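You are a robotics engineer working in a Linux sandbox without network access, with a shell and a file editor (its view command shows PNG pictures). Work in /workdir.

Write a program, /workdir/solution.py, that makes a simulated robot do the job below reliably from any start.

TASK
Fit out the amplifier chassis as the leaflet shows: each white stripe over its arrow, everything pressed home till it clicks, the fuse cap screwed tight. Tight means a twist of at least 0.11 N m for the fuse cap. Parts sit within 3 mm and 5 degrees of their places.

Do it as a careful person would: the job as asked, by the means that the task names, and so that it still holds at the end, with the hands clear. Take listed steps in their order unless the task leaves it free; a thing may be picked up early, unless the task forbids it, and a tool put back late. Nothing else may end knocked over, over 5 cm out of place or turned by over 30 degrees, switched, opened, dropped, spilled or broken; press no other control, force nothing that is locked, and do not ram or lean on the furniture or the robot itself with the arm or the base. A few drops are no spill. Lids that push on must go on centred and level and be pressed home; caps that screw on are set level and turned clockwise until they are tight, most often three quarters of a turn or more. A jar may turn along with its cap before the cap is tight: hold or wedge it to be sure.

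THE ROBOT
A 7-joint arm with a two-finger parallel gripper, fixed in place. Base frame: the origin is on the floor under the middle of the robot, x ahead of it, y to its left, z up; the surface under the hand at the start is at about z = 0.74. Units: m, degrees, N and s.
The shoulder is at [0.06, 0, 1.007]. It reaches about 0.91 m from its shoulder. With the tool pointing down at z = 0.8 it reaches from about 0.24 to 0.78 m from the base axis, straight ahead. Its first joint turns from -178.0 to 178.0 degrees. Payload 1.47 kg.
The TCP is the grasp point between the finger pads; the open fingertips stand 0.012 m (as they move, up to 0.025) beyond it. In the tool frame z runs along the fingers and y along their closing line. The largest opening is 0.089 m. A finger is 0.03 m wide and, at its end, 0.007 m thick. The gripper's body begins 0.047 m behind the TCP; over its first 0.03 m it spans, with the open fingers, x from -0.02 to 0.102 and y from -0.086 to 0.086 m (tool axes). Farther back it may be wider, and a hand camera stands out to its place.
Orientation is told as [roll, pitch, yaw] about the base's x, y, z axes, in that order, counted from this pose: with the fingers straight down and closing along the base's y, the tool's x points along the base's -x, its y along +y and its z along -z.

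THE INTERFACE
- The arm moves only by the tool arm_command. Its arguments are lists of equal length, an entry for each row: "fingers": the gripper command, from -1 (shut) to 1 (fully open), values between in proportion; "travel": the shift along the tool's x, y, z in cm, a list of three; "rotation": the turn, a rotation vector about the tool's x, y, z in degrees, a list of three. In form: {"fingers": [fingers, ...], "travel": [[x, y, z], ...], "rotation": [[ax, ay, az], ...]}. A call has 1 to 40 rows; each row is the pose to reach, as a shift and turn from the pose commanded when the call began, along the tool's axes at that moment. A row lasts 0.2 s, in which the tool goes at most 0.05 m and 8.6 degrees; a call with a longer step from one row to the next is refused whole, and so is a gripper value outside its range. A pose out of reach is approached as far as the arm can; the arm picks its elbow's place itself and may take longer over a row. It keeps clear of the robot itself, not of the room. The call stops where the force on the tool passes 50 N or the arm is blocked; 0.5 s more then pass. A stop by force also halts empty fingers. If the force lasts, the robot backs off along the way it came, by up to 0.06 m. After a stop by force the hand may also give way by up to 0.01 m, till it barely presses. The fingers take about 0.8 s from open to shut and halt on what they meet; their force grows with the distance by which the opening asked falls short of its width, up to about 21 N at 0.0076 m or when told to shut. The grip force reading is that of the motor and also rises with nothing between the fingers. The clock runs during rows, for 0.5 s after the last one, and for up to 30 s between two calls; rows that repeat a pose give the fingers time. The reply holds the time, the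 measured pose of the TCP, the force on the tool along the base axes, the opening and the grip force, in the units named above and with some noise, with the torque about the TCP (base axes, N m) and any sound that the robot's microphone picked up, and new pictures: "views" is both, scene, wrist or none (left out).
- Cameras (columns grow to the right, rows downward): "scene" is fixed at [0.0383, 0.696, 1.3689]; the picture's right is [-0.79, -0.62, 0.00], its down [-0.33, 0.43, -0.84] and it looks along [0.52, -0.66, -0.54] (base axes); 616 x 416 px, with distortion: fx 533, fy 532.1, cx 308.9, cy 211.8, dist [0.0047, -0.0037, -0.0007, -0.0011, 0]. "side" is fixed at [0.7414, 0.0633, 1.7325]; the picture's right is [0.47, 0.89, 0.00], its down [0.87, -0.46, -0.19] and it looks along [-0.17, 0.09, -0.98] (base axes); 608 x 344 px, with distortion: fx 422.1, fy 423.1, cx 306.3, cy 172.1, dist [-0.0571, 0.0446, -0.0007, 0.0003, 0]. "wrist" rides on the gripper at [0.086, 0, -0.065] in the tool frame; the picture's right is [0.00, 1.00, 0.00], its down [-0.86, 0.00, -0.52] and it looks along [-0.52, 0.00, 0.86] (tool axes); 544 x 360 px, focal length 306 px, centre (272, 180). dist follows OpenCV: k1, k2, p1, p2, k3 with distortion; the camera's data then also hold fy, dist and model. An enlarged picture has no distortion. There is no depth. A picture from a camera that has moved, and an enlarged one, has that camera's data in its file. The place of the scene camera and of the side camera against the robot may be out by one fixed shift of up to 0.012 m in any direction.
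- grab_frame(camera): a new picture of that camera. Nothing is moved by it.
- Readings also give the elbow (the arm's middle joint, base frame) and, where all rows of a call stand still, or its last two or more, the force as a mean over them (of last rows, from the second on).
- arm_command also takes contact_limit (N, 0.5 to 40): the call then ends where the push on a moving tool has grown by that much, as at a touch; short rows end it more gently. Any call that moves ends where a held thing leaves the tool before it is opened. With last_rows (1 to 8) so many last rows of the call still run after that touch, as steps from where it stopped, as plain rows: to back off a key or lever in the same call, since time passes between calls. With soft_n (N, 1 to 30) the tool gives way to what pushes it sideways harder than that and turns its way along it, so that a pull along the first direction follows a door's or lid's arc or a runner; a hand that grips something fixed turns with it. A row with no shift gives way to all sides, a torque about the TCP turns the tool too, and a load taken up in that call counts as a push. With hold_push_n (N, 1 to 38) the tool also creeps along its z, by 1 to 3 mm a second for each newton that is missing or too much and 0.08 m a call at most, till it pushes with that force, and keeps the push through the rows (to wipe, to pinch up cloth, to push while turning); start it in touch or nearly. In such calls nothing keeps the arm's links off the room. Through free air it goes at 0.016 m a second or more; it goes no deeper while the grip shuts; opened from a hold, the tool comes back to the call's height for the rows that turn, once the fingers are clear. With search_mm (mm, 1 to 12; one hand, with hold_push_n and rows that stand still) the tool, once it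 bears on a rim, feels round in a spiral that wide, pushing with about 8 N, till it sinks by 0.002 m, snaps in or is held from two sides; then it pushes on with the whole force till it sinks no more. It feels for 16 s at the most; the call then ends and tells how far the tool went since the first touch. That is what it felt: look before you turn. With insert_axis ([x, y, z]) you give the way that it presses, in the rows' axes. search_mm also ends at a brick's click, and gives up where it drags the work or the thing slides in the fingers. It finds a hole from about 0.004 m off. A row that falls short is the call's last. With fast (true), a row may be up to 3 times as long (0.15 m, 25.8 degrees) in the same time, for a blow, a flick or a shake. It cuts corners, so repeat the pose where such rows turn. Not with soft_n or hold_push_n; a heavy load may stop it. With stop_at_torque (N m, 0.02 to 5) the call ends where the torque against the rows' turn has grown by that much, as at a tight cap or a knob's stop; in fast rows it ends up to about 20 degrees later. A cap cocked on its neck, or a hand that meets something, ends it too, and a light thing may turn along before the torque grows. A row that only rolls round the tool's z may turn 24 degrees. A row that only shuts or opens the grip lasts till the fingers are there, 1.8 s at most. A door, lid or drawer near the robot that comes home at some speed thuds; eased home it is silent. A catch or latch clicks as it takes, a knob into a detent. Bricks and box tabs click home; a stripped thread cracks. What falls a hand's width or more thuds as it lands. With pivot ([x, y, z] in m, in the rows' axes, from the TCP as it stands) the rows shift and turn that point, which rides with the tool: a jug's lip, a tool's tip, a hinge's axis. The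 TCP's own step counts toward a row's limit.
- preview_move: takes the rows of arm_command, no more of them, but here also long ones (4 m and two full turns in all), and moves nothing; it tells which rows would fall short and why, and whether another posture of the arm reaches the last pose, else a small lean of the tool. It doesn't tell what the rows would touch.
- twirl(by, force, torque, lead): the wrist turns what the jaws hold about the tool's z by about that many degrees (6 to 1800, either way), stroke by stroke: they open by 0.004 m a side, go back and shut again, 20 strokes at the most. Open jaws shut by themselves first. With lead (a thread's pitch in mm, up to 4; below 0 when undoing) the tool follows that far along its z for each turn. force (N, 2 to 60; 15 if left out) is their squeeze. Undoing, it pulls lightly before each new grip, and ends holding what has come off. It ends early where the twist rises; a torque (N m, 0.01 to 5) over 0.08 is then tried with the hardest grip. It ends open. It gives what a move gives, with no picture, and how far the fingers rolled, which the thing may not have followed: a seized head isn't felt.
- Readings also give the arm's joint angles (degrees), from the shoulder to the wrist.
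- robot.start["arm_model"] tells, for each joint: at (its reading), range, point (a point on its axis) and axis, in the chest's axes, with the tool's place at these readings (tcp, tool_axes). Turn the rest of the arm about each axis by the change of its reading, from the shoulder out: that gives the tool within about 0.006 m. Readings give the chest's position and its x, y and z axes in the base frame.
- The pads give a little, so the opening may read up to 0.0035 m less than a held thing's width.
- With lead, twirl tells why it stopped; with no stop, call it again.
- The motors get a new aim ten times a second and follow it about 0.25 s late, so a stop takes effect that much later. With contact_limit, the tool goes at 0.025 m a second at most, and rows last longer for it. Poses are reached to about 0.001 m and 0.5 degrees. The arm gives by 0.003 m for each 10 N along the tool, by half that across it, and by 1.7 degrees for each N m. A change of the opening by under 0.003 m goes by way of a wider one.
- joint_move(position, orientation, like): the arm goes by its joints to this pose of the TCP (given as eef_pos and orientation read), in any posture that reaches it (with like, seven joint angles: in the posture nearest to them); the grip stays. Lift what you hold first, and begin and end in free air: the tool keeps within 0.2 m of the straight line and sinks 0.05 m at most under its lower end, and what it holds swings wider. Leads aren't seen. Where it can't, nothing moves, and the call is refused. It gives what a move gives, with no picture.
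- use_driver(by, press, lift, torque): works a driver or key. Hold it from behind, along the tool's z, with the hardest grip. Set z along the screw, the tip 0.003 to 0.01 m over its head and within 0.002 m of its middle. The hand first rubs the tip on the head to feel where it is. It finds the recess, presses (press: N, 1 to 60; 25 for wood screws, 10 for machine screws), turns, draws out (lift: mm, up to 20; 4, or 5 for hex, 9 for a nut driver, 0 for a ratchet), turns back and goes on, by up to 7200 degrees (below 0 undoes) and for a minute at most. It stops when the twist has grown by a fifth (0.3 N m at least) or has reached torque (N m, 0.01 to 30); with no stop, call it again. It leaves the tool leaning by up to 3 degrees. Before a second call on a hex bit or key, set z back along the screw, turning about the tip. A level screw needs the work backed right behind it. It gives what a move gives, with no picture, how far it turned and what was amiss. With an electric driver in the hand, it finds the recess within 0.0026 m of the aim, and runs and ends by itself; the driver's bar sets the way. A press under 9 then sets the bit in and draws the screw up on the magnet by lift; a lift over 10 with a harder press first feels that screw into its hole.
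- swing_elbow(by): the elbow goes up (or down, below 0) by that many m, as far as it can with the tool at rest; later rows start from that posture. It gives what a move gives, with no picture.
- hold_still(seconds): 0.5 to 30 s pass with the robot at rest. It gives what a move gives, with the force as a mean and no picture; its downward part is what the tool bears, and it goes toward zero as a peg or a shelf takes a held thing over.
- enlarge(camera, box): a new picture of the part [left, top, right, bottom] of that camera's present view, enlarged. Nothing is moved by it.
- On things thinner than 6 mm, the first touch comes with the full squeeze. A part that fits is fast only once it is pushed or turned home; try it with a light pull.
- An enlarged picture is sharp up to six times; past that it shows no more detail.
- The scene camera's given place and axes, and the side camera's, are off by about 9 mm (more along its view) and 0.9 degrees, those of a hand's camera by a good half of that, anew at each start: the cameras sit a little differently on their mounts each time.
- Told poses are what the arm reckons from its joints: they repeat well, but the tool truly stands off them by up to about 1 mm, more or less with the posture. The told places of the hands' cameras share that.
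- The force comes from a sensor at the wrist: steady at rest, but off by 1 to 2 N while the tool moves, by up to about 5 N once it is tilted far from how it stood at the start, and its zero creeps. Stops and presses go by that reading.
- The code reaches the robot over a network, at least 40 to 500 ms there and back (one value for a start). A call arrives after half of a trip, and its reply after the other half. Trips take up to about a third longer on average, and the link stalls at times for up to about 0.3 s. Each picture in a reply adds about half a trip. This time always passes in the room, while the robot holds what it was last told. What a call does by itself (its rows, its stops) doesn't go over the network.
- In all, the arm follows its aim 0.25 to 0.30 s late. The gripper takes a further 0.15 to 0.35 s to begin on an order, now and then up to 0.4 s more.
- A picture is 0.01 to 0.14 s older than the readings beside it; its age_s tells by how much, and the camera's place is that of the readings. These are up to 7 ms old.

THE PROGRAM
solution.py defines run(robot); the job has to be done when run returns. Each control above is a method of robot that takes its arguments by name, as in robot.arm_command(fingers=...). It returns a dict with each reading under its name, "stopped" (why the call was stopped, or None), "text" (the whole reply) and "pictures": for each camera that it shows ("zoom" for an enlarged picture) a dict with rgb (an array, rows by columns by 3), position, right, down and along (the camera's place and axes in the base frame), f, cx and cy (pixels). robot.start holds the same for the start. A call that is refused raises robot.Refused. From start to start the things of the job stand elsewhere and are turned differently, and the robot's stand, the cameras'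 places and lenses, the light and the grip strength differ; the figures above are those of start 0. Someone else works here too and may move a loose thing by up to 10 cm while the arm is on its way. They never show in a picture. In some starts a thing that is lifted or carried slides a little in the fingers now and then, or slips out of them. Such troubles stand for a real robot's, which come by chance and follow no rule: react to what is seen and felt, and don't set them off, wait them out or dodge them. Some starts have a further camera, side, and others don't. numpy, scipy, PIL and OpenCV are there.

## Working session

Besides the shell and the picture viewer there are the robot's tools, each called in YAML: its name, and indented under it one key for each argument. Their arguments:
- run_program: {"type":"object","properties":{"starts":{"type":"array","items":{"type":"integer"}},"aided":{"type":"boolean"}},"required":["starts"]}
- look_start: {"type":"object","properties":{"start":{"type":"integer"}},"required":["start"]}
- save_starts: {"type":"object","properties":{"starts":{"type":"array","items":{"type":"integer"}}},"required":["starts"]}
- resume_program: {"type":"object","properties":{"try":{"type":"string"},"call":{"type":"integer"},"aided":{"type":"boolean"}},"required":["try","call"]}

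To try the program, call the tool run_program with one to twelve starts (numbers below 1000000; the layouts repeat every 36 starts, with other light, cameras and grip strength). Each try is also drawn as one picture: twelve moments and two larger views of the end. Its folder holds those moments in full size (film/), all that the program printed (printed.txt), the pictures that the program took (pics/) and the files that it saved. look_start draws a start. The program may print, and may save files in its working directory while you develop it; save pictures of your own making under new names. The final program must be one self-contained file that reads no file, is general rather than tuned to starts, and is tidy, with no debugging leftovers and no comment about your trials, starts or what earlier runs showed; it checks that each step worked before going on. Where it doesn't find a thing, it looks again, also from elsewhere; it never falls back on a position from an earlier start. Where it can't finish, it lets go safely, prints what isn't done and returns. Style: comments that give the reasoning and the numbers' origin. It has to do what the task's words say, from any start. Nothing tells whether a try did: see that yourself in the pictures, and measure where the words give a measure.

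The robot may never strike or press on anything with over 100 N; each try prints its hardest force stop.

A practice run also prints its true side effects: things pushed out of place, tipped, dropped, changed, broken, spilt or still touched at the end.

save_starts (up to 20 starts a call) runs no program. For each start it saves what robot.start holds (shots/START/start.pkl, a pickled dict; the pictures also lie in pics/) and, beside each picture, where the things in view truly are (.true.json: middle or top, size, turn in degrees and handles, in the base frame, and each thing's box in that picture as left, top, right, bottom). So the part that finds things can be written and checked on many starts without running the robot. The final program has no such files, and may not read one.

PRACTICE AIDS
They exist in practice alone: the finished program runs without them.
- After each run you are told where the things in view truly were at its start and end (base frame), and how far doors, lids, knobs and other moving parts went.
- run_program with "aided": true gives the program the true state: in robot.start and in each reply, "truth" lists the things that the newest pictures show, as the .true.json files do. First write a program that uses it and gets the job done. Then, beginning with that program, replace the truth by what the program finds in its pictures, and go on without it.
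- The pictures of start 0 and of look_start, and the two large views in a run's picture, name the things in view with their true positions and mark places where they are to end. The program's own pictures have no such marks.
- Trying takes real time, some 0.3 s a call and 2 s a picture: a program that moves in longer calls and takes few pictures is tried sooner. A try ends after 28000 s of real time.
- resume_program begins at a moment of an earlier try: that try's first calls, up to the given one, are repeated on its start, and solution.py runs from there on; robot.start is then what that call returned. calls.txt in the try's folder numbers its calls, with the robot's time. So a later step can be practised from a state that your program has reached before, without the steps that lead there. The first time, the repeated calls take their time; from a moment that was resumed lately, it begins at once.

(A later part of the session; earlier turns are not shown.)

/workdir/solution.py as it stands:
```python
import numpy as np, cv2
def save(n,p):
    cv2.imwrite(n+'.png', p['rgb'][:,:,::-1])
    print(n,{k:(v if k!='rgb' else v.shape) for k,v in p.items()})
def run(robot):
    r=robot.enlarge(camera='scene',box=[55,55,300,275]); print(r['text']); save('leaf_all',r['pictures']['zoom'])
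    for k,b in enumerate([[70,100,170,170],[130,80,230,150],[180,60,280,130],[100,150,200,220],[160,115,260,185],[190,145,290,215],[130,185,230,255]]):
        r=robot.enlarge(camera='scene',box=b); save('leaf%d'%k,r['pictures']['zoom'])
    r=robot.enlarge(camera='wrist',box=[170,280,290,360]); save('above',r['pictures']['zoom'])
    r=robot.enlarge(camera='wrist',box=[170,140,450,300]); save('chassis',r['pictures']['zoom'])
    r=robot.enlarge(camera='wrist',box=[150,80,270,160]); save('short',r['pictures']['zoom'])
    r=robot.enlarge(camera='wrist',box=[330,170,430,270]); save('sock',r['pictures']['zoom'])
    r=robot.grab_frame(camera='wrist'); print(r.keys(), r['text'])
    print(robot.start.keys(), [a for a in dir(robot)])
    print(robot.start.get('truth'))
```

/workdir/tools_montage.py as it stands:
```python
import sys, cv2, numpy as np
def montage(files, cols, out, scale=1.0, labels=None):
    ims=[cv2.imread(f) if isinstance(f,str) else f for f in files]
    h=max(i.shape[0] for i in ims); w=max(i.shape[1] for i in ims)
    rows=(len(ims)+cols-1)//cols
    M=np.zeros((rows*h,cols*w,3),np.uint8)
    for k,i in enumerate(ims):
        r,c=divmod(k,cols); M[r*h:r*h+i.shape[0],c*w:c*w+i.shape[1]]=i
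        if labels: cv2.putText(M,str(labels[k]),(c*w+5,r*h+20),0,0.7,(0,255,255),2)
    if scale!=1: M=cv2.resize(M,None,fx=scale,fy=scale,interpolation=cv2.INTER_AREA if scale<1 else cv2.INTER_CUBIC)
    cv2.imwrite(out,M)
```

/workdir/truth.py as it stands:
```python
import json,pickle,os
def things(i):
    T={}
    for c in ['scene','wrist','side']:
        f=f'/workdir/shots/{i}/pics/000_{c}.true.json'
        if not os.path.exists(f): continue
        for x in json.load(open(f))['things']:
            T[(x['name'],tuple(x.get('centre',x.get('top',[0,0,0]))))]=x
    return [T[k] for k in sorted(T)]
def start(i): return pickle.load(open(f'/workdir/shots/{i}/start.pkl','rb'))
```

run_program:
  starts: [0]
  aided: true

```text
start 0: the program ran to its end; ended at 5 s after 13 calls; force stops 0; side effects: none; picture: runs/003_start0/film.png
truly, at the start (base frame, m): amplifier chassis middle [0.56, 0.103, 0.798], turned -90.0 degrees; fuse middle [0.42, 0.318, 0.759], turned 87.0 degrees; short valve middle [0.434, -0.044, 0.755], turned -2.0 degrees; short valve middle [0.37, 0.227, 0.776], turned 93.0 degrees; tall valve middle [0.712, 0.389, 0.756], turned -100.0 degrees; tall valve middle [0.354, -0.148, 0.755], turned 87.0 degrees; rectifier valve middle [0.706, 0.042, 0.756], turned -5.0 degrees; capacitor can middle [0.554, -0.14, 0.787], turned -114.0 degrees; valve shield middle [0.38, 0.097, 0.779], turned 4.0 degrees; fuse cap middle [0.439, 0.019, 0.752], turned -149.0 degrees; valve stand middle [0.554, -0.14, 0.749], turned -92.0 degrees; valve stand middle [0.52, 0.313, 0.749], turned -93.0 degrees
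truly, at the end (base frame, m): amplifier chassis middle [0.56, 0.103, 0.798], turned -90.0 degrees; fuse middle [0.42, 0.318, 0.759], turned 87.0 degrees; short valve middle [0.434, -0.044, 0.755], turned -2.0 degrees; short valve middle [0.37, 0.227, 0.776], turned 93.0 degrees; tall valve middle [0.712, 0.389, 0.756], turned -100.0 degrees; tall valve middle [0.354, -0.148, 0.755], turned 87.0 degrees; rectifier valve middle [0.706, 0.042, 0.756], turned -5.0 degrees; capacitor can middle [0.554, -0.14, 0.787], turned -114.0 degrees; valve shield middle [0.38, 0.097, 0.779], turned 4.0 degrees; fuse cap middle [0.439, 0.019, 0.752], turned -149.0 degrees; valve stand middle [0.554, -0.14, 0.749], turned -92.0 degrees; valve stand middle [0.52, 0.313, 0.749], turned -93.0 degrees
': 36.0, 'age_s': 0.034, 'rgb': (360, 544, 3)}
dict_keys(['stopped', 'text', 'taken', 'truth', 'pictures']) taken
dict_keys(['stopped', 'text', 'clock', 'eef_pos', 'orientation', 'contact_force', 'wrist_torque', 'width', 'grip_force', 'joint angles', 'elbow', 'chest position', 'chest axes', 'truth', 'pictures', 'arm_model']) ['Refused', '__class__', '__delattr__', '__dict__', '__dir__', '__doc__', '__eq__', '__firstlineno__', '__format__', '__ge__', '__getattr__', '__getattribute__', '__getstate__', '__gt__', '__hash__', '__init__', '__init_subclass__', '__le__', '__lt__', '__module__', '__ne__', '__new__', '__reduce__', '__reduce_ex__', '__repr__', '__setattr__', '__sizeof__', '__static_attributes__', '__str__', '__subclasshook__', '__weakref__', '_answer', '_n', 'start']
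[{'name': 'amplifier chassis', 'centre': [0.56, 0.103, 0.798], 'size': [0.32, 0.174, 0.116], 'yaw': -90.0, 'tilt': 0, 'foot_top_z': [0.74, 0.856]}, {'name': 'fuse', 'centre': [0.42, 0.318, 0.759], 'size': [0.006, 0.006, 0.032], 'yaw': 87.0, 'tilt': 0, 'foot_top_z': [0.743, 0.775]}, {'name': 'short valve', 'centre': [0.434, -0.044, 0.755], 'size': [0.032, 0.032, 0.071], 'yaw': -2.0, 'tilt': 93, 'foot_top_z': [0.735, 0.776]}, {'name': 'short valve', 'centre': [0.37, 0.227, 0.776], 'size': [0.032, 0.032, 0.071], 'yaw': 93.0, 'tilt': 0, 'foot_top_z': [0.74, 0.811]}, {'name': 'tall valve', 'centre': [0.712, 0.389, 0.756], 'size': [0.032, 0.032, 0.093], 'yaw': -100.0, 'tilt': 91, 'foot_top_z': [0.739, 0.772]}, {'name': 'tall valve', 'centre': [0.354, -0.148, 0.755], 'size': [0.032, 0.032, 0.093], 'yaw': 87.0, 'tilt': 91, 'foot_top_z': [0.736, 0.775]}, {'name': 'rectifier valve', 'centre': [0.706, 0.042, 0.756], 'size': [0.032, 0.032, 0.083], 'yaw': -5.0, 'tilt': 91, 'foot_top_z': [0.738, 0.773]}, {'name': 'capacitor can', 'centre': [0.554, -0.14, 0.787], 'size': [0.034, 0.034, 0.084], 'yaw': -114.0, 'tilt': 0, 'foot_top_z': [0.744, 0.829]}, {'name': 'valve shield', 'centre': [0.38, 0.097, 0.779], 'size': [0.04, 0.04, 0.078], 'yaw': 4.0, 'tilt': 0, 'foot_top_z': [0.74, 0.818]}, {'name': 'fuse cap', 'centre': [0.439, 0.019, 0.752], 'size': [0.025, 0.024, 0.025], 'yaw': -149.0, 'tilt': 0, 'foot_top_z': [0.74, 0.765]}, {'name': 'valve stand', 'centre': [0.554, -0.14, 0.749], 'size': [0.054, 0.27, 0.018], 'yaw': -92.0, 'tilt': 0, 'foot_top_z': [0.74, 0.758]}, {'name': 'valve stand', 'centre': [0.52, 0.313, 0.749], 'size': [0.054, 0.27, 0.018], 'yaw': -93.0, 'tilt': 0, 'foot_top_z': [0.74, 0.758]}]
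```

```bash
cd /workdir; ls -R runs/003_start0 | head -60; cut -c1-400 runs/003_start0/printed.txt | head -20; cat runs/003_start0/calls.txt; python3 -c "
from tools_montage import *
d='runs/003_start0/'
montage([d+f'leaf{i}.png' for i in range(7)]+[d+'above.png',d+'leaf_all.png'],3,'tmp/a.png')
montage([d+f for f in ['chassis.png','short.png','sock.png']],3,'tmp/b.png')
"
```

```text
runs/003_start0:
above.png
calls.txt
chassis.png
film
film.png
leaf0.png
leaf1.png
leaf2.png
leaf3.png
leaf4.png
leaf5.png
leaf6.png
leaf_all.png
pics
printed.txt
short.png
sock.png
solution.py

runs/003_start0/film:
00_0s.png
01_0s.png
02_0s.png
03_0s.png
04_0s.png
05_0s.png
06_5s.png
07_5s.png
08_5s.png
09_5s.png
10_5s.png
11_5s.png

runs/003_start0/pics:
000_scene.json
000_scene.png
000_side.json
000_side.png
000_wrist.json
000_wrist.png
001_zoom.json
001_zoom.png
002_zoom.json
002_zoom.png
003_zoom.json
003_zoom.png
004_zoom.json
004_zoom.png
005_zoom.json
005_zoom.png
006_zoom.json
006_zoom.png
007_zoom.json
007_zoom.png
008_zoom.json
008_zoom.png
009_zoom.json
009_zoom.png
010_zoom.json
1.89 times; it has an f, cx and cy of its own
leaf_all {'position': array([0.0383, 0.696 , 1.3689]), 'right': array([-0.7877, -0.616 ,  0.    ]), 'down': array([-0.3343,  0.4274, -0.84  ]), 'along': array([ 0.5175, -0.6616, -0.5426]), 'f': 1009.3, 'cx': 556.1, 'cy': 297.1, 'age_s': 0.026, 'rgb': (417, 616, 3)}
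leaf0 {'position': array([0.0383, 0.696 , 1.3689]), 'right': array([-0.7877, -0.616 ,  0.    ]), 'down': array([-0.3343,  0.4274, -0.84  ]), 'along': array([ 0.5175, -0.6616, -0.5426]), 'f': 3173.0, 'cx': 1429.9, 'cy': 665.3, 'age_s': 0.038, 'rgb': (417, 616, 3)}
leaf1 {'position': array([0.0383, 0.696 , 1.3689]), 'right': array([-0.7877, -0.616 ,  0.    ]), 'down': array([-0.3343,  0.4274, -0.84  ]), 'along': array([ 0.5175, -0.6616, -0.5426]), 'f': 3173.0, 'cx': 1073.8, 'cy': 784.8, 'age_s': 0.027, 'rgb': (417, 616, 3)}
leaf2 {'position': array([0.0383, 0.696 , 1.3689]), 'right': array([-0.7877, -0.616 ,  0.    ]), 'down': array([-0.3343,  0.4274, -0.84  ]), 'along': array([ 0.5175, -0.6616, -0.5426]), 'f': 3173.0, 'cx': 777.0, 'cy': 903.8, 'age_s': 0.03, 'rgb': (417, 616, 3)}
leaf3 {'position': array([0.0383, 0.696 , 1.3689]), 'right': array([-0.7877, -0.616 ,  0.    ]), 'down': array([-0.3343,  0.4274, -0.84  ]), 'along': array([ 0.5175, -0.6616, -0.5426]), 'f': 3173.0, 'cx': 1252.0, 'cy': 367.7, 'age_s': 0.042, 'rgb': (417, 616, 3)}
leaf4 {'position': array([0.0383, 0.696 , 1.3689]), 'right': array([-0.7877, -0.616 ,  0.    ]), 'down': array([-0.3343,  0.4274, -0.84  ]), 'along': array([ 0.5175, -0.6616, -0.5426]), 'f': 3173.0, 'cx': 896.0, 'cy': 576.5, 'age_s': 0.035, 'rgb': (417, 616, 3)}
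leaf5 {'position': array([0.0383, 0.696 , 1.3689]), 'right': array([-0.7877, -0.616 ,  0.    ]), 'down': array([-0.3343,  0.4274, -0.84  ]), 'along': array([ 0.5175, -0.6616, -0.5426]), 'f': 3173.0, 'cx': 717.7, 'cy': 398.0, 'age_s': 0.037, 'rgb': (417, 616, 3)}
leaf6 {'position': array([0.0383, 0.696 , 1.3689]), 'right': array([-0.7877, -0.616 ,  0.    ]), 'down': array([-0.3343,  0.4274, -0.84  ]), 'along': array([ 0.5175, -0.6616, -0.5426]), 'f': 3173.0, 'cx': 1074.3, 'cy': 159.4, 'age_s': 0.04, 'rgb': (417, 616, 3)}
above {'position': array([0.3103, 0.0556, 1.1124]), 'right': array([ 2.0e-04,  1.0e+00, -1.4e-03]), 'down': array([8.564e-01, 5.000e-04, 5.164e-01]), 'along': array([ 0.5164, -0.0013, -0.8564]), 'f': 1379.2, 'cx': 461.0, 'cy': -450.0, 'age_s': 0.023, 'rgb': (360, 544, 3)}
chassis {'position': array([0.3103, 0.0556, 1.1124]), 'right': array([ 2.0e-04,  1.0e+00, -1.4e-03]), 'down': array([8.564e-01, 5.000e-04, 5.164e-01]), 'along': array([ 0.5164, -0.0013, -0.8564]), 'f': 595.5, 'cx': 198.2, 'cy': 102.3, 'age_s': 0.026, 'rgb': (360, 544, 3)}
short {'position': array([0.3103, 0.0556, 1.1124]), 'right': array([ 2.0e-04,  1.0e+00, -1.4e-03]), 'down': array([8.564e-01, 5.000e-04, 5.164e-01]), 'along': array([ 0.5164, -0.0013, -0.8563]), 'f': 1379.2, 'cx': 551.0, 'cy': 450.0, 'age_s': 0.042, 'rgb': (360, 544, 3)}
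sock {'position': array([0.3103, 0.0556, 1.1124]), 'right': array([ 2.0e-04,  1.0e+00, -1.4e-03]), 'down': array([8.563e-01, 5.000e-04, 5.164e-01]), 'along': array([ 0.5164, -0.0013, -0.8563]), 'f': 1103.4, 'cx': -116.8, 'cy': 36.0, 'age_s': 0.034, 'rgb': (360, 544, 3)}
dict_keys(['stopped', 'text', 'taken', 'truth', 'pictures']) taken
dict_keys(['stopped', 'text', 'clock', 'eef_pos', 'orientation', 'contact_force', 'wrist_torque', 'width', 'grip_force', 'joint angles', 'elbow', 'chest position', 'chest axes', 'truth', 'pictures', 'arm_model']) ['Refused', '__class__', '__delattr__', '__dict__', '__dir__', '__doc__', '__eq__', '__firstlineno__', '__format__', '__ge__', '__getattr__', '__getattribute__', '__getstate__', '__gt__',
[{'name': 'amplifier chassis', 'centre': [0.56, 0.103, 0.798], 'size': [0.32, 0.174, 0.116], 'yaw': -90.0, 'tilt': 0, 'foot_top_z': [0.74, 0.856]}, {'name': 'fuse', 'centre': [0.42, 0.318, 0.759], 'size': [0.006, 0.006, 0.032], 'yaw': 87.0, 'tilt': 0, 'foot_top_z': [0.743, 0.775]}, {'name': 'short valve', 'centre': [0.434, -0.044, 0.755], 'size': [0.032, 0.032, 0.071], 'yaw': -2.0, 'tilt': 93, 'fo
1 0.1 s enlarge
2 0.5 s enlarge
3 0.9 s enlarge
4 1.3 s enlarge
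5 1.7 s enlarge
6 2.0 s enlarge
7 2.4 s enlarge
8 2.8 s enlarge
9 3.1 s enlarge
10 3.5 s enlarge
11 3.8 s enlarge
12 4.2 s enlarge
13 4.6 s grab_frame
```

View /workdir/tmp/a.png

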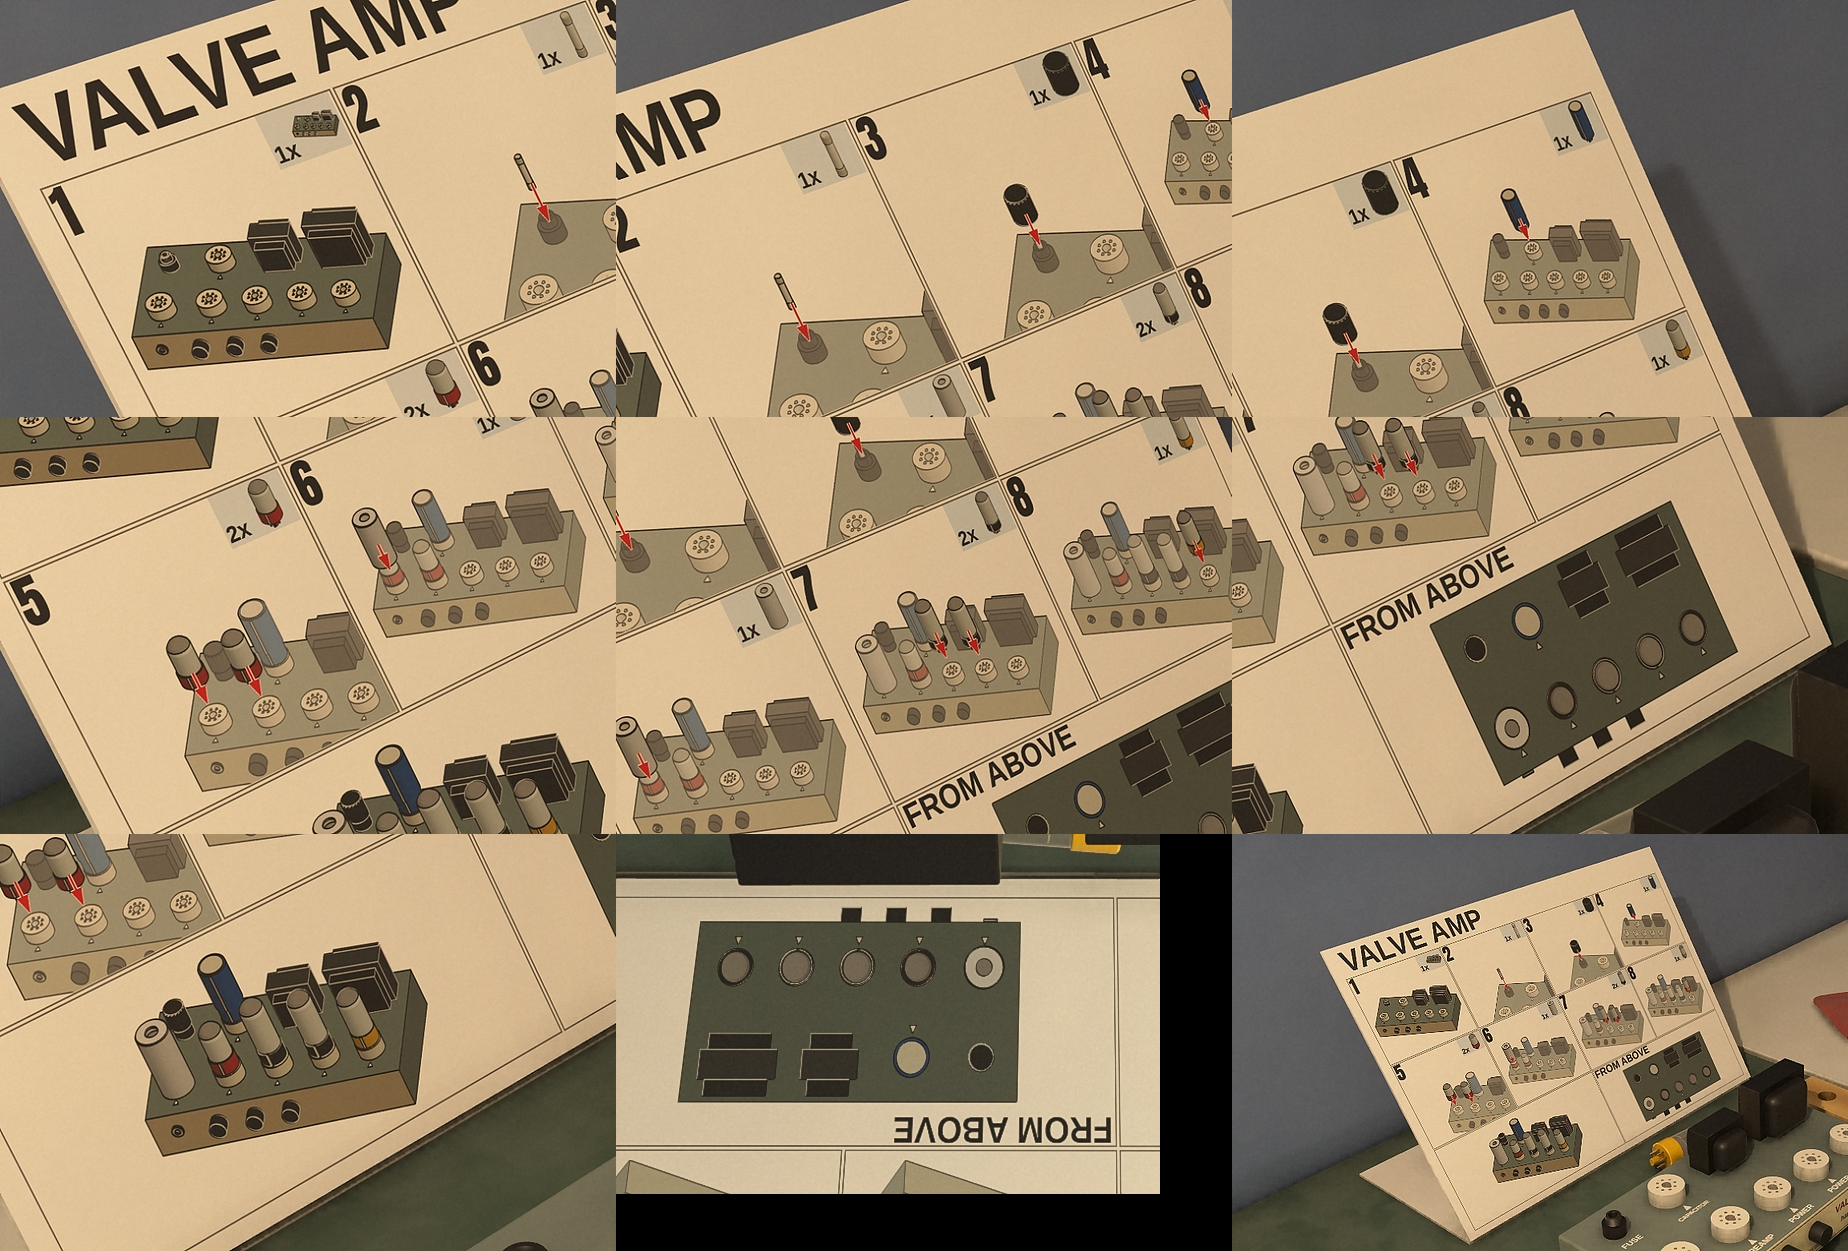

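View /workdir/tmp/b.png

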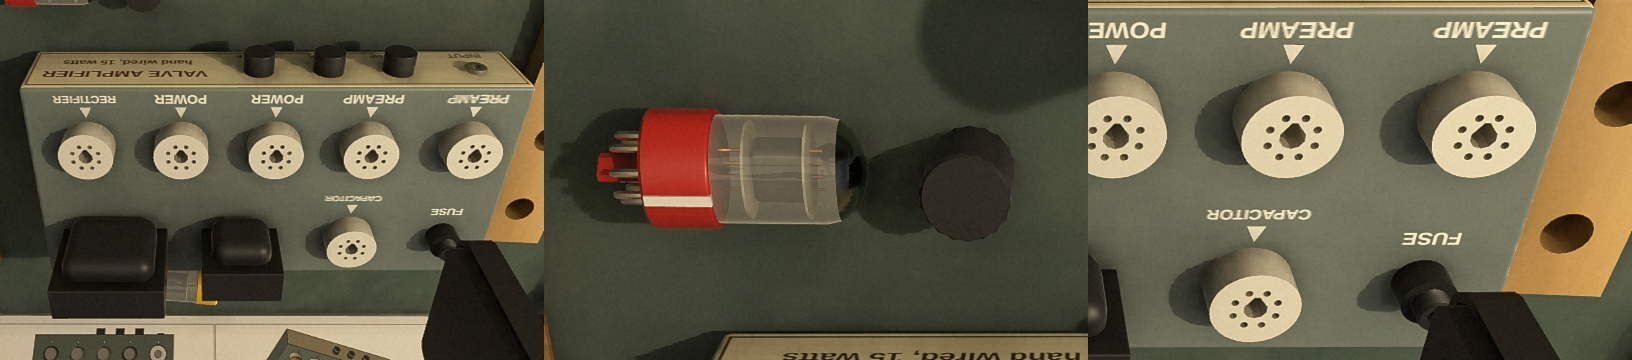

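```bash
cd /workdir; python3 - <<'E'
from truth import *
import numpy as np
for i in range(36):
    d=start(i); T=things(i)
    m=d['arm_model']; c=np.array(d['chest position'])
    sh=c+np.array(m['point'][0])
    rs=sorted([(round(float(np.hypot(*(np.array(x['centre'][:2])-sh[:2]))),3),x['name'][:5]) for x in T if x['name'].split()[0] in('short','tall','rectifier','capacitor','fuse','valve','amplifier')])
    w=d['pictures']['wrist']
    print(i,d['chest position'],m['point'][0],d['eef_pos'],d['orientation'],d['joint angles'],w['rgb'].shape,w['f'],list(d['pictures']),rs[0],rs[-2:], d['width'])
E
python3 -c "import torch" ; pip list 2>/dev/null; which gcc g++ cc
```

```text
0 [-0.0, 0.0, 1.0071] [0.06, 0.0, 0.0] [0.3964, 0.055, 1.0486] [0.0, 0.0, 0.0] [81.3, -50.0, -48.2, 126.5, -34.9, 91.6, -135.5] (360, 544, 3) 306.5 ['scene', 'wrist', 'side'] (0.329, 'tall ') [(0.647, 'recti'), (0.759, 'tall ')] 0.0888
1 [0.0001, -0.0001, 1.0071] [0.06, 0.0, 0.0] [0.3736, 0.1161, 1.0568] [0.0, 0.0, 0.1] [69.1, -37.1, -35.7, 127.8, -20.8, 84.1, -138.6] (360, 544, 3) 306.5 ['scene', 'wrist', 'side'] (0.29, 'tall ') [(0.587, 'short'), (0.615, 'tall ')] 0.0887
2 [-0.0001, 0.0001, 1.0069] [0.06, 0.0, 0.0] [0.3895, 0.0383, 1.102] [0.0, 0.0, 0.0] [77.0, -47.0, -43.2, 118.7, -30.3, 98.0, -140.2] (360, 544, 3) 306.5 ['scene', 'wrist', 'side'] (0.29, 'fuse ') [(0.55, 'ampli'), (0.742, 'capac')] 0.0889
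3 [0.0001, -0.0001, 1.007] [0.06, 0.0, 0.0] [0.364, 0.0122, 1.0959] [0.2, -0.1, 0.0] [77.6, -56.8, -41.1, 122.9, -34.3, 103.3, -137.0] (360, 544, 3) 306.5 ['scene', 'wrist', 'side'] (0.402, 'recti') [(0.618, 'ampli'), (0.712, 'tall ')] 0.0888
4 [-0.0001, 0.0, 1.0068] [0.06, 0.0, 0.0] [0.4359, -0.155, 1.0657] [0.0, 0.1, 0.0] [-42.2, -14.8, 17.2, 115.4, 4.4, 78.8, 153.7] (360, 544, 3) 306.5 ['scene', 'wrist', 'side'] (0.389, 'fuse ') [(0.696, 'capac'), (0.842, 'tall ')] 0.0888
5 [-0.0, 0.0, 1.0069] [0.06, 0.0, 0.0] [0.4795, 0.0673, 1.076] [0.1, 0.2, 0.2] [90.5, -31.7, -62.6, 108.6, -27.6, 87.6, -147.1] (360, 544, 3) 306.5 ['scene', 'wrist', 'side'] (0.319, 'tall ') [(0.654, 'recti'), (0.67, 'short')] 0.0888
6 [-0.0001, 0.0002, 1.0069] [0.06, 0.0, 0.0] [0.5003, -0.0552, 1.0438] [0.0, 0.0, 0.0] [84.0, -37.9, -69.7, 109.6, -35.3, 86.3, -158.3] (360, 544, 3) 306.5 ['scene', 'wrist', 'side'] (0.387, 'fuse ') [(0.717, 'short'), (0.826, 'tall ')] 0.0888
7 [-0.0001, 0.0001, 1.007] [0.06, 0.0, 0.0] [0.4439, 0.1314, 1.0388] [0.0, 0.0, 0.0] [93.8, -34.1, -58.7, 118.3, -28.9, 82.2, -135.6] (360, 544, 3) 306.5 ['scene', 'wrist', 'side'] (0.391, 'short') [(0.663, 'ampli'), (0.682, 'valve')] 0.0887
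8 [-0.0, -0.0, 1.0069] [0.06, 0.0, 0.0] [0.3367, 0.3174, 1.1149] [0.0, 0.0, 0.0] [46.5, -10.5, 2.1, 103.9, 0.4, 86.6, -131.5] (360, 544, 3) 306.5 ['scene', 'wrist', 'side'] (0.404, 'valve') [(0.595, 'ampli'), (0.77, 'tall ')] 0.0888
9 [-0.0001, -0.0001, 1.007] [0.06, 0.0, 0.0] [0.4303, 0.2093, 1.0883] [0.0, -0.1, 0.0] [55.1, -11.3, -22.8, 108.1, -4.4, 82.3, -146.7] (360, 544, 3) 306.5 ['scene', 'wrist', 'side'] (0.328, 'short') [(0.646, 'recti'), (0.76, 'tall ')] 0.0888
10 [0.0001, -0.0, 1.007] [0.06, 0.0, 0.0] [0.4267, 0.3212, 1.0361] [0.0, 0.0, 0.0] [39.2, 1.6, 2.1, 103.7, -0.1, 74.8, -138.7] (360, 544, 3) 306.5 ['scene', 'wrist', 'side'] (0.338, 'recti') [(0.637, 'tall '), (0.695, 'tall ')] 0.0888
11 [-0.0, 0.0001, 1.0069] [0.06, 0.0, 0.0] [0.4143, -0.2061, 1.045] [0.0, 0.0, -0.1] [-39.5, -13.5, 8.3, 118.1, 2.0, 75.3, 148.1] (360, 544, 3) 306.5 ['scene', 'wrist', 'side'] (0.351, 'fuse') [(0.66, 'recti'), (0.822, 'tall ')] 0.0888
12 [-0.0001, -0.0001, 1.0069] [0.06, 0.0, 0.0] [0.4492, -0.0735, 1.0566] [-0.1, -0.1, 0.0] [75.1, -47.9, -58.4, 115.9, -39.4, 93.2, -155.0] (360, 544, 3) 306.5 ['scene', 'wrist', 'side'] (0.265, 'capac') [(0.501, 'tall '), (0.706, 'short')] 0.0888
13 [-0.0001, 0.0001, 1.0071] [0.06, 0.0, 0.0] [0.1967, -0.3104, 1.0432] [0.0, 0.0, 0.0] [-63.6, -27.4, -2.1, 130.3, -1.0, 77.1, 114.7] (360, 544, 3) 306.5 ['scene', 'wrist', 'side'] (0.274, 'short') [(0.567, 'valve'), (0.696, 'tall ')] 0.0889
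14 [-0.0, 0.0, 1.0071] [0.06, 0.0, 0.0] [0.5115, 0.0429, 1.0198] [-0.1, -0.1, 0.2] [94.6, -29.8, -74.2, 111.9, -29.4, 78.6, -151.3] (360, 544, 3) 306.5 ['scene', 'wrist', 'side'] (0.314, 'capac') [(0.594, 'short'), (0.712, 'tall ')] 0.0888
15 [-0.0, 0.0, 1.007] [0.06, 0.0, 0.0] [0.1, 0.4145, 1.0726] [0.0, 0.0, 0.0] [83.8, -12.2, 0.6, 112.5, 0.1, 79.7, -95.6] (360, 544, 3) 306.5 ['scene', 'wrist', 'side'] (0.332, 'capac') [(0.623, 'tall '), (0.685, 'tall ')] 0.089
16 [-0.0002, 0.0, 1.0071] [0.06, 0.0, 0.0] [0.4576, 0.2751, 1.0341] [0.0, 0.0, 0.0] [32.0, 0.9, 2.7, 104.9, 0.0, 74.3, -145.3] (360, 544, 3) 306.5 ['scene', 'wrist', 'side'] (0.37, 'valve') [(0.698, 'capac'), (0.842, 'short')] 0.0888
17 [0.0001, 0.0001, 1.0072] [0.06, 0.0, 0.0] [0.2407, 0.3979, 1.085] [0.0, 0.1, 0.0] [65.1, -8.0, 0.4, 106.2, 0.1, 81.8, -114.5] (360, 544, 3) 306.5 ['scene', 'wrist', 'side'] (0.311, 'fuse ') [(0.642, 'tall '), (0.66, 'valve')] 0.0888
18 [-0.0002, -0.0, 1.0072] [0.06, 0.0, 0.0] [0.1871, 0.3411, 1.0606] [0.1, 0.0, 0.0] [70.7, -22.5, -0.9, 123.7, -0.4, 78.7, -110.1] (360, 544, 3) 306.5 ['scene', 'wrist', 'side'] (0.382, 'short') [(0.658, 'recti'), (0.776, 'tall ')] 0.0887
19 [-0.0, 0.0001, 1.0068] [0.06, 0.0, 0.0] [0.4243, 0.1846, 1.0539] [0.0, 0.0, 0.0] [77.9, -20.0, -43.3, 116.7, -13.9, 78.5, -140.8] (360, 544, 3) 306.5 ['scene', 'wrist', 'side'] (0.348, 'short') [(0.634, 'short'), (0.705, 'fuse ')] 0.089
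20 [-0.0, -0.0001, 1.007] [0.06, 0.0, 0.0] [0.4253, 0.3228, 1.0648] [0.0, 0.0, 0.0] [39.5, 1.6, 2.0, 99.0, -0.1, 79.4, -138.5] (360, 544, 3) 306.5 ['scene', 'wrist', 'side'] (0.375, 'short') [(0.726, 'tall '), (0.733, 'capac')] 0.0887
21 [0.0, -0.0, 1.0071] [0.06, 0.0, 0.0] [0.3529, -0.1454, 1.0983] [0.0, 0.0, -0.1] [-96.5, -48.1, 42.6, 120.1, 30.6, 98.1, 119.8] (360, 544, 3) 306.5 ['scene', 'wrist', 'side'] (0.287, 'fuse ') [(0.568, 'ampli'), (0.587, 'recti')] 0.0889
22 [-0.0, 0.0, 1.0072] [0.06, 0.0, 0.0] [0.3576, 0.3622, 1.0559] [0.0, 0.0, 0.0] [48.7, -2.1, 1.9, 104.8, 0.1, 77.3, -129.4] (360, 544, 3) 306.5 ['scene', 'wrist', 'side'] (0.375, 'valve') [(0.753, 'capac'), (0.787, 'tall ')] 0.0887
23 [-0.0001, 0.0, 1.0071] [0.06, 0.0, 0.0] [0.4417, 0.1394, 1.0286] [0.0, 0.0, 0.0] [85.9, -27.3, -54.6, 120.5, -22.6, 77.1, -140.3] (360, 544, 3) 306.5 ['scene', 'wrist', 'side'] (0.406, 'valve') [(0.655, 'fuse '), (0.817, 'tall ')] 0.0889
24 [0.0002, -0.0002, 1.007] [0.06, 0.0, 0.0] [0.4478, 0.0249, 1.0452] [0.0, 0.0, 0.0] [82.1, -42.9, -56.8, 119.6, -34.8, 87.9, -144.6] (360, 544, 3) 306.5 ['scene', 'wrist', 'side'] (0.403, 'fuse') [(0.707, 'tall '), (0.719, 'short')] 0.0888
25 [-0.0, -0.0001, 1.0072] [0.06, 0.0, 0.0] [0.4414, -0.045, 1.0191] [0.1, 0.0, 0.1] [75.5, -49.6, -59.0, 123.5, -40.7, 88.3, -150.3] (360, 544, 3) 306.5 ['scene', 'wrist', 'side'] (0.434, 'short') [(0.81, 'fuse '), (0.867, 'capac')] 0.0887
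26 [0.0, -0.0, 1.0069] [0.06, 0.0, 0.0] [0.4391, -0.2432, 1.0387] [0.0, 0.0, 0.0] [-35.0, -5.5, 2.2, 111.2, 0.2, 74.3, 147.1] (360, 544, 3) 306.5 ['scene', 'wrist', 'side'] (0.361, 'fuse ') [(0.716, 'short'), (0.759, 'short')] 0.0888
27 [0.0001, 0.0001, 1.0072] [0.06, 0.0, 0.0] [0.4183, -0.0836, 1.1022] [0.0, 0.0, 0.0] [-93.7, -46.2, 50.7, 112.9, 34.4, 98.7, 132.4] (360, 544, 3) 306.5 ['scene', 'wrist', 'side'] (0.327, 'fuse ') [(0.66, 'short'), (0.666, 'tall ')] 0.0889
28 [0.0001, -0.0, 1.0071] [0.06, 0.0, 0.0] [0.3726, 0.3824, 1.0748] [0.0, 0.0, 0.0] [49.8, 3.0, 1.0, 95.7, 0.0, 81.3, -129.2] (360, 544, 3) 306.5 ['scene', 'wrist', 'side'] (0.353, 'recti') [(0.76, 'tall '), (0.781, 'capac')] 0.0888
29 [-0.0001, 0.0001, 1.0069] [0.06, 0.0, 0.0] [-0.0103, -0.4723, 1.0111] [0.0, 0.0, 0.1] [-97.9, 0.0, -0.6, 109.6, 0.0, 70.4, 81.5] (360, 544, 3) 306.5 ['scene', 'wrist', 'side'] (0.325, 'fuse ') [(0.697, 'short'), (0.75, 'capac')] 0.0887
30 [-0.0001, -0.0, 1.007] [0.06, 0.0, 0.0] [0.2894, -0.3868, 1.0745] [0.0, 0.1, 0.1] [-58.9, -5.7, -0.3, 105.6, -0.1, 80.1, 120.7] (360, 544, 3) 306.5 ['scene', 'wrist', 'side'] (0.32, 'fuse') [(0.748, 'capac'), (0.792, 'short')] 0.0888
31 [-0.0002, 0.0, 1.0071] [0.06, 0.0, 0.0] [0.3743, 0.3547, 1.0692] [0.0, 0.0, 0.0] [45.7, -1.0, 2.8, 101.3, 0.1, 79.8, -131.6] (360, 544, 3) 306.5 ['scene', 'wrist', 'side'] (0.432, 'fuse ') [(0.698, 'ampli'), (0.837, 'tall ')] 0.0887
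32 [-0.0001, -0.0002, 1.0071] [0.06, 0.0, 0.0] [0.4687, -0.0168, 1.0163] [0.0, -0.1, 0.0] [81.0, -42.6, -63.4, 120.1, -37.6, 83.8, -150.2] (360, 544, 3) 306.5 ['scene', 'wrist', 'side'] (0.36, 'short') [(0.609, 'ampli'), (0.682, 'valve')] 0.0888
33 [0.0001, -0.0001, 1.0071] [0.06, 0.0, 0.0] [0.4526, 0.0967, 1.0362] [0.0, 0.0, 0.0] [55.5, -18.5, -36.2, 120.3, -11.1, 75.0, -156.3] (360, 544, 3) 306.5 ['scene', 'wrist', 'side'] (0.292, 'tall ') [(0.631, 'short'), (0.774, 'tall ')] 0.0889
34 [0.0002, -0.0, 1.0071] [0.06, 0.0, 0.0] [0.4518, 0.2522, 1.0137] [-0.1, 0.0, 0.1] [32.5, -2.2, 0.2, 111.7, 0.0, 70.5, -147.3] (360, 544, 3) 306.5 ['scene', 'wrist', 'side'] (0.316, 'short') [(0.64, 'capac'), (0.686, 'tall ')] 0.0889
35 [-0.0001, 0.0001, 1.007] [0.06, 0.0, 0.0] [0.3992, -0.3547, 1.0504] [0.0, 0.0, 0.2] [-72.1, 2.4, 26.4, 100.7, -1.1, 77.2, 134.4] (360, 544, 3) 306.5 ['scene', 'wrist', 'side'] (0.328, 'short') [(0.647, 'tall '), (0.757, 'capac')] 0.0888Traceback (most recent call last):
  File "<string>", line 1, in <module>
    import torch
ModuleNotFoundError: No module named 'torch'
which: no gcc in (/usr/local/sbin:/usr/local/bin:/usr/sbin:/usr/bin:/sbin:/bin)
which: no g++ in (/usr/local/sbin:/usr/local/bin:/usr/sbin:/usr/bin:/sbin:/bin)
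which: no cc in (/usr/local/sbin:/usr/local/bin:/usr/sbin:/usr/bin:/sbin:/bin)
```

```bash
cd /workdir; cat > explib.py <<'E'
import numpy as np, cv2, pickle, time
from scipy.spatial.transform import Rotation as Rot
np.set_printoptions(precision=4, suppress=True, linewidth=200)
R0=np.diag([-1.,1.,-1.])
def unit(v): v=np.asarray(v,float); return v/np.linalg.norm(v)
def pose(p,R=np.eye(3)):
    T=np.eye(4); T[:3,:3]=R; T[:3,3]=p; return T
def rot(axis,deg): return Rot.from_rotvec(unit(axis)*np.radians(deg)).as_matrix()
def rpy(a): return Rot.from_euler('xyz',a,degrees=True).as_matrix()@R0
def to_rpy(R): return Rot.from_matrix(R@R0).as_euler('xyz',degrees=True)
def inv(T): return np.linalg.inv(T)
def frame_zx(z,x):
    z=unit(z); y=unit(np.cross(z,x)); return np.c_[np.cross(y,z),y,z]
class Arm:
    def __init__(s,robot):
        s.r=robot; s.g=1.0; s.take(robot.start); s.log=[]
    def take(s,r):
        s.last=r
        if 'eef_pos' in r:
            s.T=pose(r['eef_pos'],rpy(r['orientation'])); s.q=np.array(r['joint angles']); s.width=r['width']; s.F=np.array(r['contact_force'])
        if r.get('truth'): s.truth=r['truth']
        return r
    def move(s,T,step=0.04,astep=8,hold=0,v=False,**kw):
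        D=inv(s.T)@T; rv=Rot.from_matrix(D[:3,:3]).as_rotvec(degrees=True)
        n=int(max(1,np.ceil(np.linalg.norm(D[:3,3])/step),np.ceil(np.linalg.norm(rv)/astep)))
        if n+hold>40:
            s.move(s.T@pose(D[:3,3]/2,Rot.from_rotvec(rv/2,degrees=True).as_matrix()),step,astep,**kw); return s.move(T,step,astep,hold,v,**kw)
        f=[min(1,(k+1)/n) for k in range(n+hold)]
        r=s.take(s.r.arm_command(fingers=[s.g]*len(f),travel=[(D[:3,3]*100*k).tolist() for k in f],rotation=[(rv*k).tolist() for k in f],**kw))
        if v or r['stopped']: print('MOVE',r['text'].replace('\n',' | '))
        return r
    def shift(s,d,**kw): return s.move(pose(s.T[:3,3]+d,s.T[:3,:3]),**kw)
    def grip(s,g,n=1,**kw):
        s.g=g
        r=s.take(s.r.arm_command(fingers=[g]*n,travel=[[0,0,0]]*n,rotation=[[0,0,0]]*n,**kw)); print('GRIP',g,r['width'],r['grip_force'],r['contact_force'],r['stopped']); return r
    def opening(s,w,n=1): return s.grip(w/0.089*2-1,n)
    def jm(s,T,like=None):
        kw={} if like is None else {'like':list(map(float,like))}
        return s.take(s.r.joint_move(position=T[:3,3].tolist(),orientation=to_rpy(T[:3,:3]).tolist(),**kw))
    def keep(s,name,r,p):
        cv2.imwrite(name+'.png',p['rgb'][:,:,::-1])
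        pickle.dump(dict(pic=p,T=s.T,q=s.q,width=s.width,truth=r.get('truth')),open(name+'.pkl','wb'))
        if r.get('truth'): s.truth=r['truth']
        return p
    def snap(s,name,cam='wrist'):
        r=s.r.grab_frame(camera=cam); return s.keep(name,r,r['pictures'][cam])
    def zoom(s,name,cam,box):
        r=s.r.enlarge(camera=cam,box=[int(round(b)) for b in box]); return s.keep(name,r,r['pictures']['zoom'])
    def cam(s,cam):
        if cam!='wrist': return s.r.start['pictures'][cam]
        R=s.T[:3,:3]; a=np.radians(31.04)
        return dict(position=s.T[:3,3]+R@[0.086,0,-0.065],right=R[:,1],down=R@[-np.cos(a),0,-np.sin(a)],along=R@[-np.sin(a),0,np.cos(a)],f=306.5,cx=272,cy=180,rgb=np.zeros((360,544,3)))
    def zoom_at(s,name,cam,P,half):
        c=s.cam(cam); u=project(c,P); d=np.dot(np.array(P)-c['position'],c['along']); h=half*c['f']/d
        H,W=c['rgb'].shape[:2]
        return s.zoom(name,cam,[max(0,u[0]-h*W/H),max(0,u[1]-h),min(W,u[0]+h*W/H),min(H,u[1]+h)])
    def thing(s,name,near=None):
        L=[t for t in s.truth if t['name']==name]
        if near is not None: L.sort(key=lambda t:np.linalg.norm(np.array(t['centre'][:2])-near[:2]))
        return L[0] if L else None
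def project(c,P):
    d=np.asarray(P)-c['position']; z=d@c['along']
    return np.stack([c['cx']+c['f']*(d@c['right'])/z,c['cy']+c['f']*(d@c['down'])/z],-1)
def cam_over(P,dist,yaw,lean=0):
    """tool pose such that the wrist camera looks at P from dist; lean=0: tool vertical"""
    R=rot([0,0,1],yaw)@rot([0,1,0],lean)@R0; a=np.radians(31.04)
    al=R@[-np.sin(a),0,np.cos(a)]
    return pose(np.array(P)-al*dist-R@[0.086,0,-0.065],R)
E
cat > mk.sh <<'E'
#!/bin/bash
cat /workdir/explib.py "$1" > /workdir/solution.py
E
chmod +x mk.sh; mkdir -p exp; cat > exp/e1.py <<'E'
def run(robot):
    t0=time.time()
    a=Arm(robot); c=a.cam('scene')
    P=c['position']+0.75*c['along']; print(P)
    al=c['along']; dn=c['down']
    # tool z along picture-down, seen along tool y, then along tool x
    T=pose(P+0.08*dn+[0,0,0.06],frame_zx(dn,c['right']))
    print(robot.preview_move(fingers=[1],travel=[((inv(a.T)@T)[:3,3]*100).tolist()],rotation=[Rot.from_matrix((inv(a.T)@T)[:3,:3]).as_rotvec(degrees=True).tolist()]))
    a.move(T,v=True)
    a.zoom_at('g_y_open','scene',a.T[:3,3]-0.08*a.T[:3,2],0.14)
    a.grip(-1); a.zoom_at('g_y_shut','scene',a.T[:3,3]-0.03*a.T[:3,2],0.08); a.snap('w_shut')
    T2=pose(T[:3,3],frame_zx(dn,-al)); a.move(T2,v=True)
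    a.zoom_at('g_x_shut','scene',a.T[:3,3]-0.03*a.T[:3,2],0.08)
    for w in (0.015,0.032,0.045,0.06,0.089):
        a.opening(w); a.zoom_at('g_x_%d'%(w*1000),'scene',a.T[:3,3]-0.03*a.T[:3,2],0.08); a.snap('w_%d'%(w*1000))
    a.zoom_at('g_x_all','scene',a.T[:3,3]-0.12*a.T[:3,2],0.18)
    print(time.time()-t0)
E
./mk.sh exp/e1.py
```

```text
(no output)
```

run_program:
  starts: [0]
  aided: true

```text
start 0: the program ran to its end; ended at 20 s after 24 calls; force stops 0; side effects: none; picture: runs/004_start0/film.png
truly, at the start (base frame, m): amplifier chassis middle [0.56, 0.103, 0.798], turned -90.0 degrees; fuse middle [0.42, 0.318, 0.759], turned 87.0 degrees; short valve middle [0.434, -0.044, 0.755], turned -2.0 degrees; short valve middle [0.37, 0.227, 0.776], turned 93.0 degrees; tall valve middle [0.712, 0.389, 0.756], turned -100.0 degrees; tall valve middle [0.354, -0.148, 0.755], turned 87.0 degrees; rectifier valve middle [0.706, 0.042, 0.756], turned -5.0 degrees; capacitor can middle [0.554, -0.14, 0.787], turned -114.0 degrees; valve shield middle [0.38, 0.097, 0.779], turned 4.0 degrees; fuse cap middle [0.439, 0.019, 0.752], turned -149.0 degrees; valve stand middle [0.554, -0.14, 0.749], turned -92.0 degrees; valve stand middle [0.52, 0.313, 0.749], turned -93.0 degrees
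truly, at the end (base frame, m): amplifier chassis middle [0.56, 0.103, 0.798], turned -90.0 degrees; fuse middle [0.42, 0.318, 0.759], turned 87.0 degrees; short valve middle [0.434, -0.044, 0.755], turned -2.0 degrees; short valve middle [0.37, 0.227, 0.776], turned 93.0 degrees; tall valve middle [0.712, 0.389, 0.756], turned -100.0 degrees; tall valve middle [0.354, -0.148, 0.755], turned 87.0 degrees; rectifier valve middle [0.706, 0.042, 0.756], turned -5.0 degrees; capacitor can middle [0.554, -0.14, 0.787], turned -114.0 degrees; valve shield middle [0.38, 0.097, 0.779], turned 4.0 degrees; fuse cap middle [0.439, 0.019, 0.752], turned -149.0 degrees; valve stand middle [0.52, 0.313, 0.749], turned -93.0 degrees; blue power lead middle [0.445, 0.531, 0.742]; blue power plug middle [0.558, 0.505, 0.746], turned -90.0 degrees; blue power plug middle [0.558, 0.557, 0.746], turned -90.0 degrees
7, 0.227, 0.776], 'size': [0.032, 0.032, 0.071], 'yaw': 93.0, 'tilt': 0, 'foot_top_z': [0.74, 0.811]}, {'name': 'tall valve', 'centre': [0.712, 0.389, 0.756], 'size': [0.032, 0.032, 0.093], 'yaw': -100.0, 'tilt': 91, 'foot_top_z': [0.739, 0.772]}, {'name': 'tall valve', 'centre': [0.354, -0.148, 0.755], 'size': [0.032, 0.032, 0.093], 'yaw': 87.0, 'tilt': 91, 'foot_top_z': [0.736, 0.775]}, {'name': 'rectifier valve', 'centre': [0.706, 0.042, 0.756], 'size': [0.032, 0.032, 0.083], 'yaw': -5.0, 'tilt': 91, 'foot_top_z': [0.738, 0.773]}, {'name': 'capacitor can', 'centre': [0.554, -0.14, 0.787], 'size': [0.034, 0.034, 0.084], 'yaw': -114.0, 'tilt': 0, 'foot_top_z': [0.744, 0.829]}, {'name': 'valve shield', 'centre': [0.38, 0.097, 0.779], 'size': [0.04, 0.04, 0.078], 'yaw': 4.0, 'tilt': 0, 'foot_top_z': [0.74, 0.818]}, {'name': 'fuse cap', 'centre': [0.439, 0.019, 0.752], 'size':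 [0.025, 0.024, 0.025], 'yaw': -149.0, 'tilt': 0, 'foot_top_z': [0.74, 0.765]}, {'name': 'valve stand', 'centre': [0.554, -0.14, 0.749], 'size': [0.054, 0.27, 0.018], 'yaw': -92.0, 'tilt': 0, 'foot_top_z': [0.74, 0.758]}, {'name': 'valve stand', 'centre': [0.52, 0.313, 0.749], 'size': [0.054, 0.27, 0.018], 'yaw': -93.0, 'tilt': 0, 'foot_top_z': [0.74, 0.758]}], 'pictures': {}}
MOVE clock: 2.5 | eef_pos: [0.3997, 0.2341, 0.9541] | orientation: [32.9, -0.1, 38.1] | contact_force: [0.4, 0.6, 0.1] | wrist_torque: [-0.09, 0.04, 0.06] | width: 0.0888 | grip_force: 0.1 | joint angles: [115.9, -61.4, -78.3, 125.4, -28.5, 70.6, -163.5] | elbow: [0.2159, -0.2041, 1.157] | joints allow a turn about the tool's z of: [360.0, -40.0] | chest position: [-0.0, 0.0, 1.0071] | chest axes: [[1.0, 0.0001, 0.0], [-0.0001, 1.0, 0.0], [0.0, 0.0, 1.0]]
GRIP -1 0.0 15.3 [0.0, 0.6, 0.1] None
MOVE clock: 8.8 | eef_pos: [0.3998, 0.2341, 0.955] | orientation: [0.0, 32.8, -52.1] | contact_force: [0.0, 0.4, 0.5] | wrist_torque: [-0.09, -0.03, 0.03] | width: 0.0 | grip_force: 14.8 | joint angles: [108.9, -35.3, -80.2, 126.8, -2.3, 63.9, -94.8] | elbow: [0.161, -0.137, 1.251] | joints allow a turn about the tool's z of: [290.0, -130.0] | chest position: [-0.0, 0.0, 1.0071] | chest axes: [[1.0, 0.0, 0.0], [0.0, 1.0, 0.0], [0.0, 0.0, 1.0]]
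GRIP -0.6629213483146068 0.0149 0.0 [0.1, 0.6, 0.3] None
GRIP -0.2808988764044943 0.0321 0.0 [0.0, 0.3, 0.1] None
GRIP 0.011235955056179803 0.0448 0.1 [0.2, 0.5, 0.2] None
GRIP 0.348314606741573 0.0599 0.1 [0.1, 0.3, 0.0] None
GRIP 1.0 0.0888 0.1 [0.2, 0.5, 0.3] None
23.970569610595703
```

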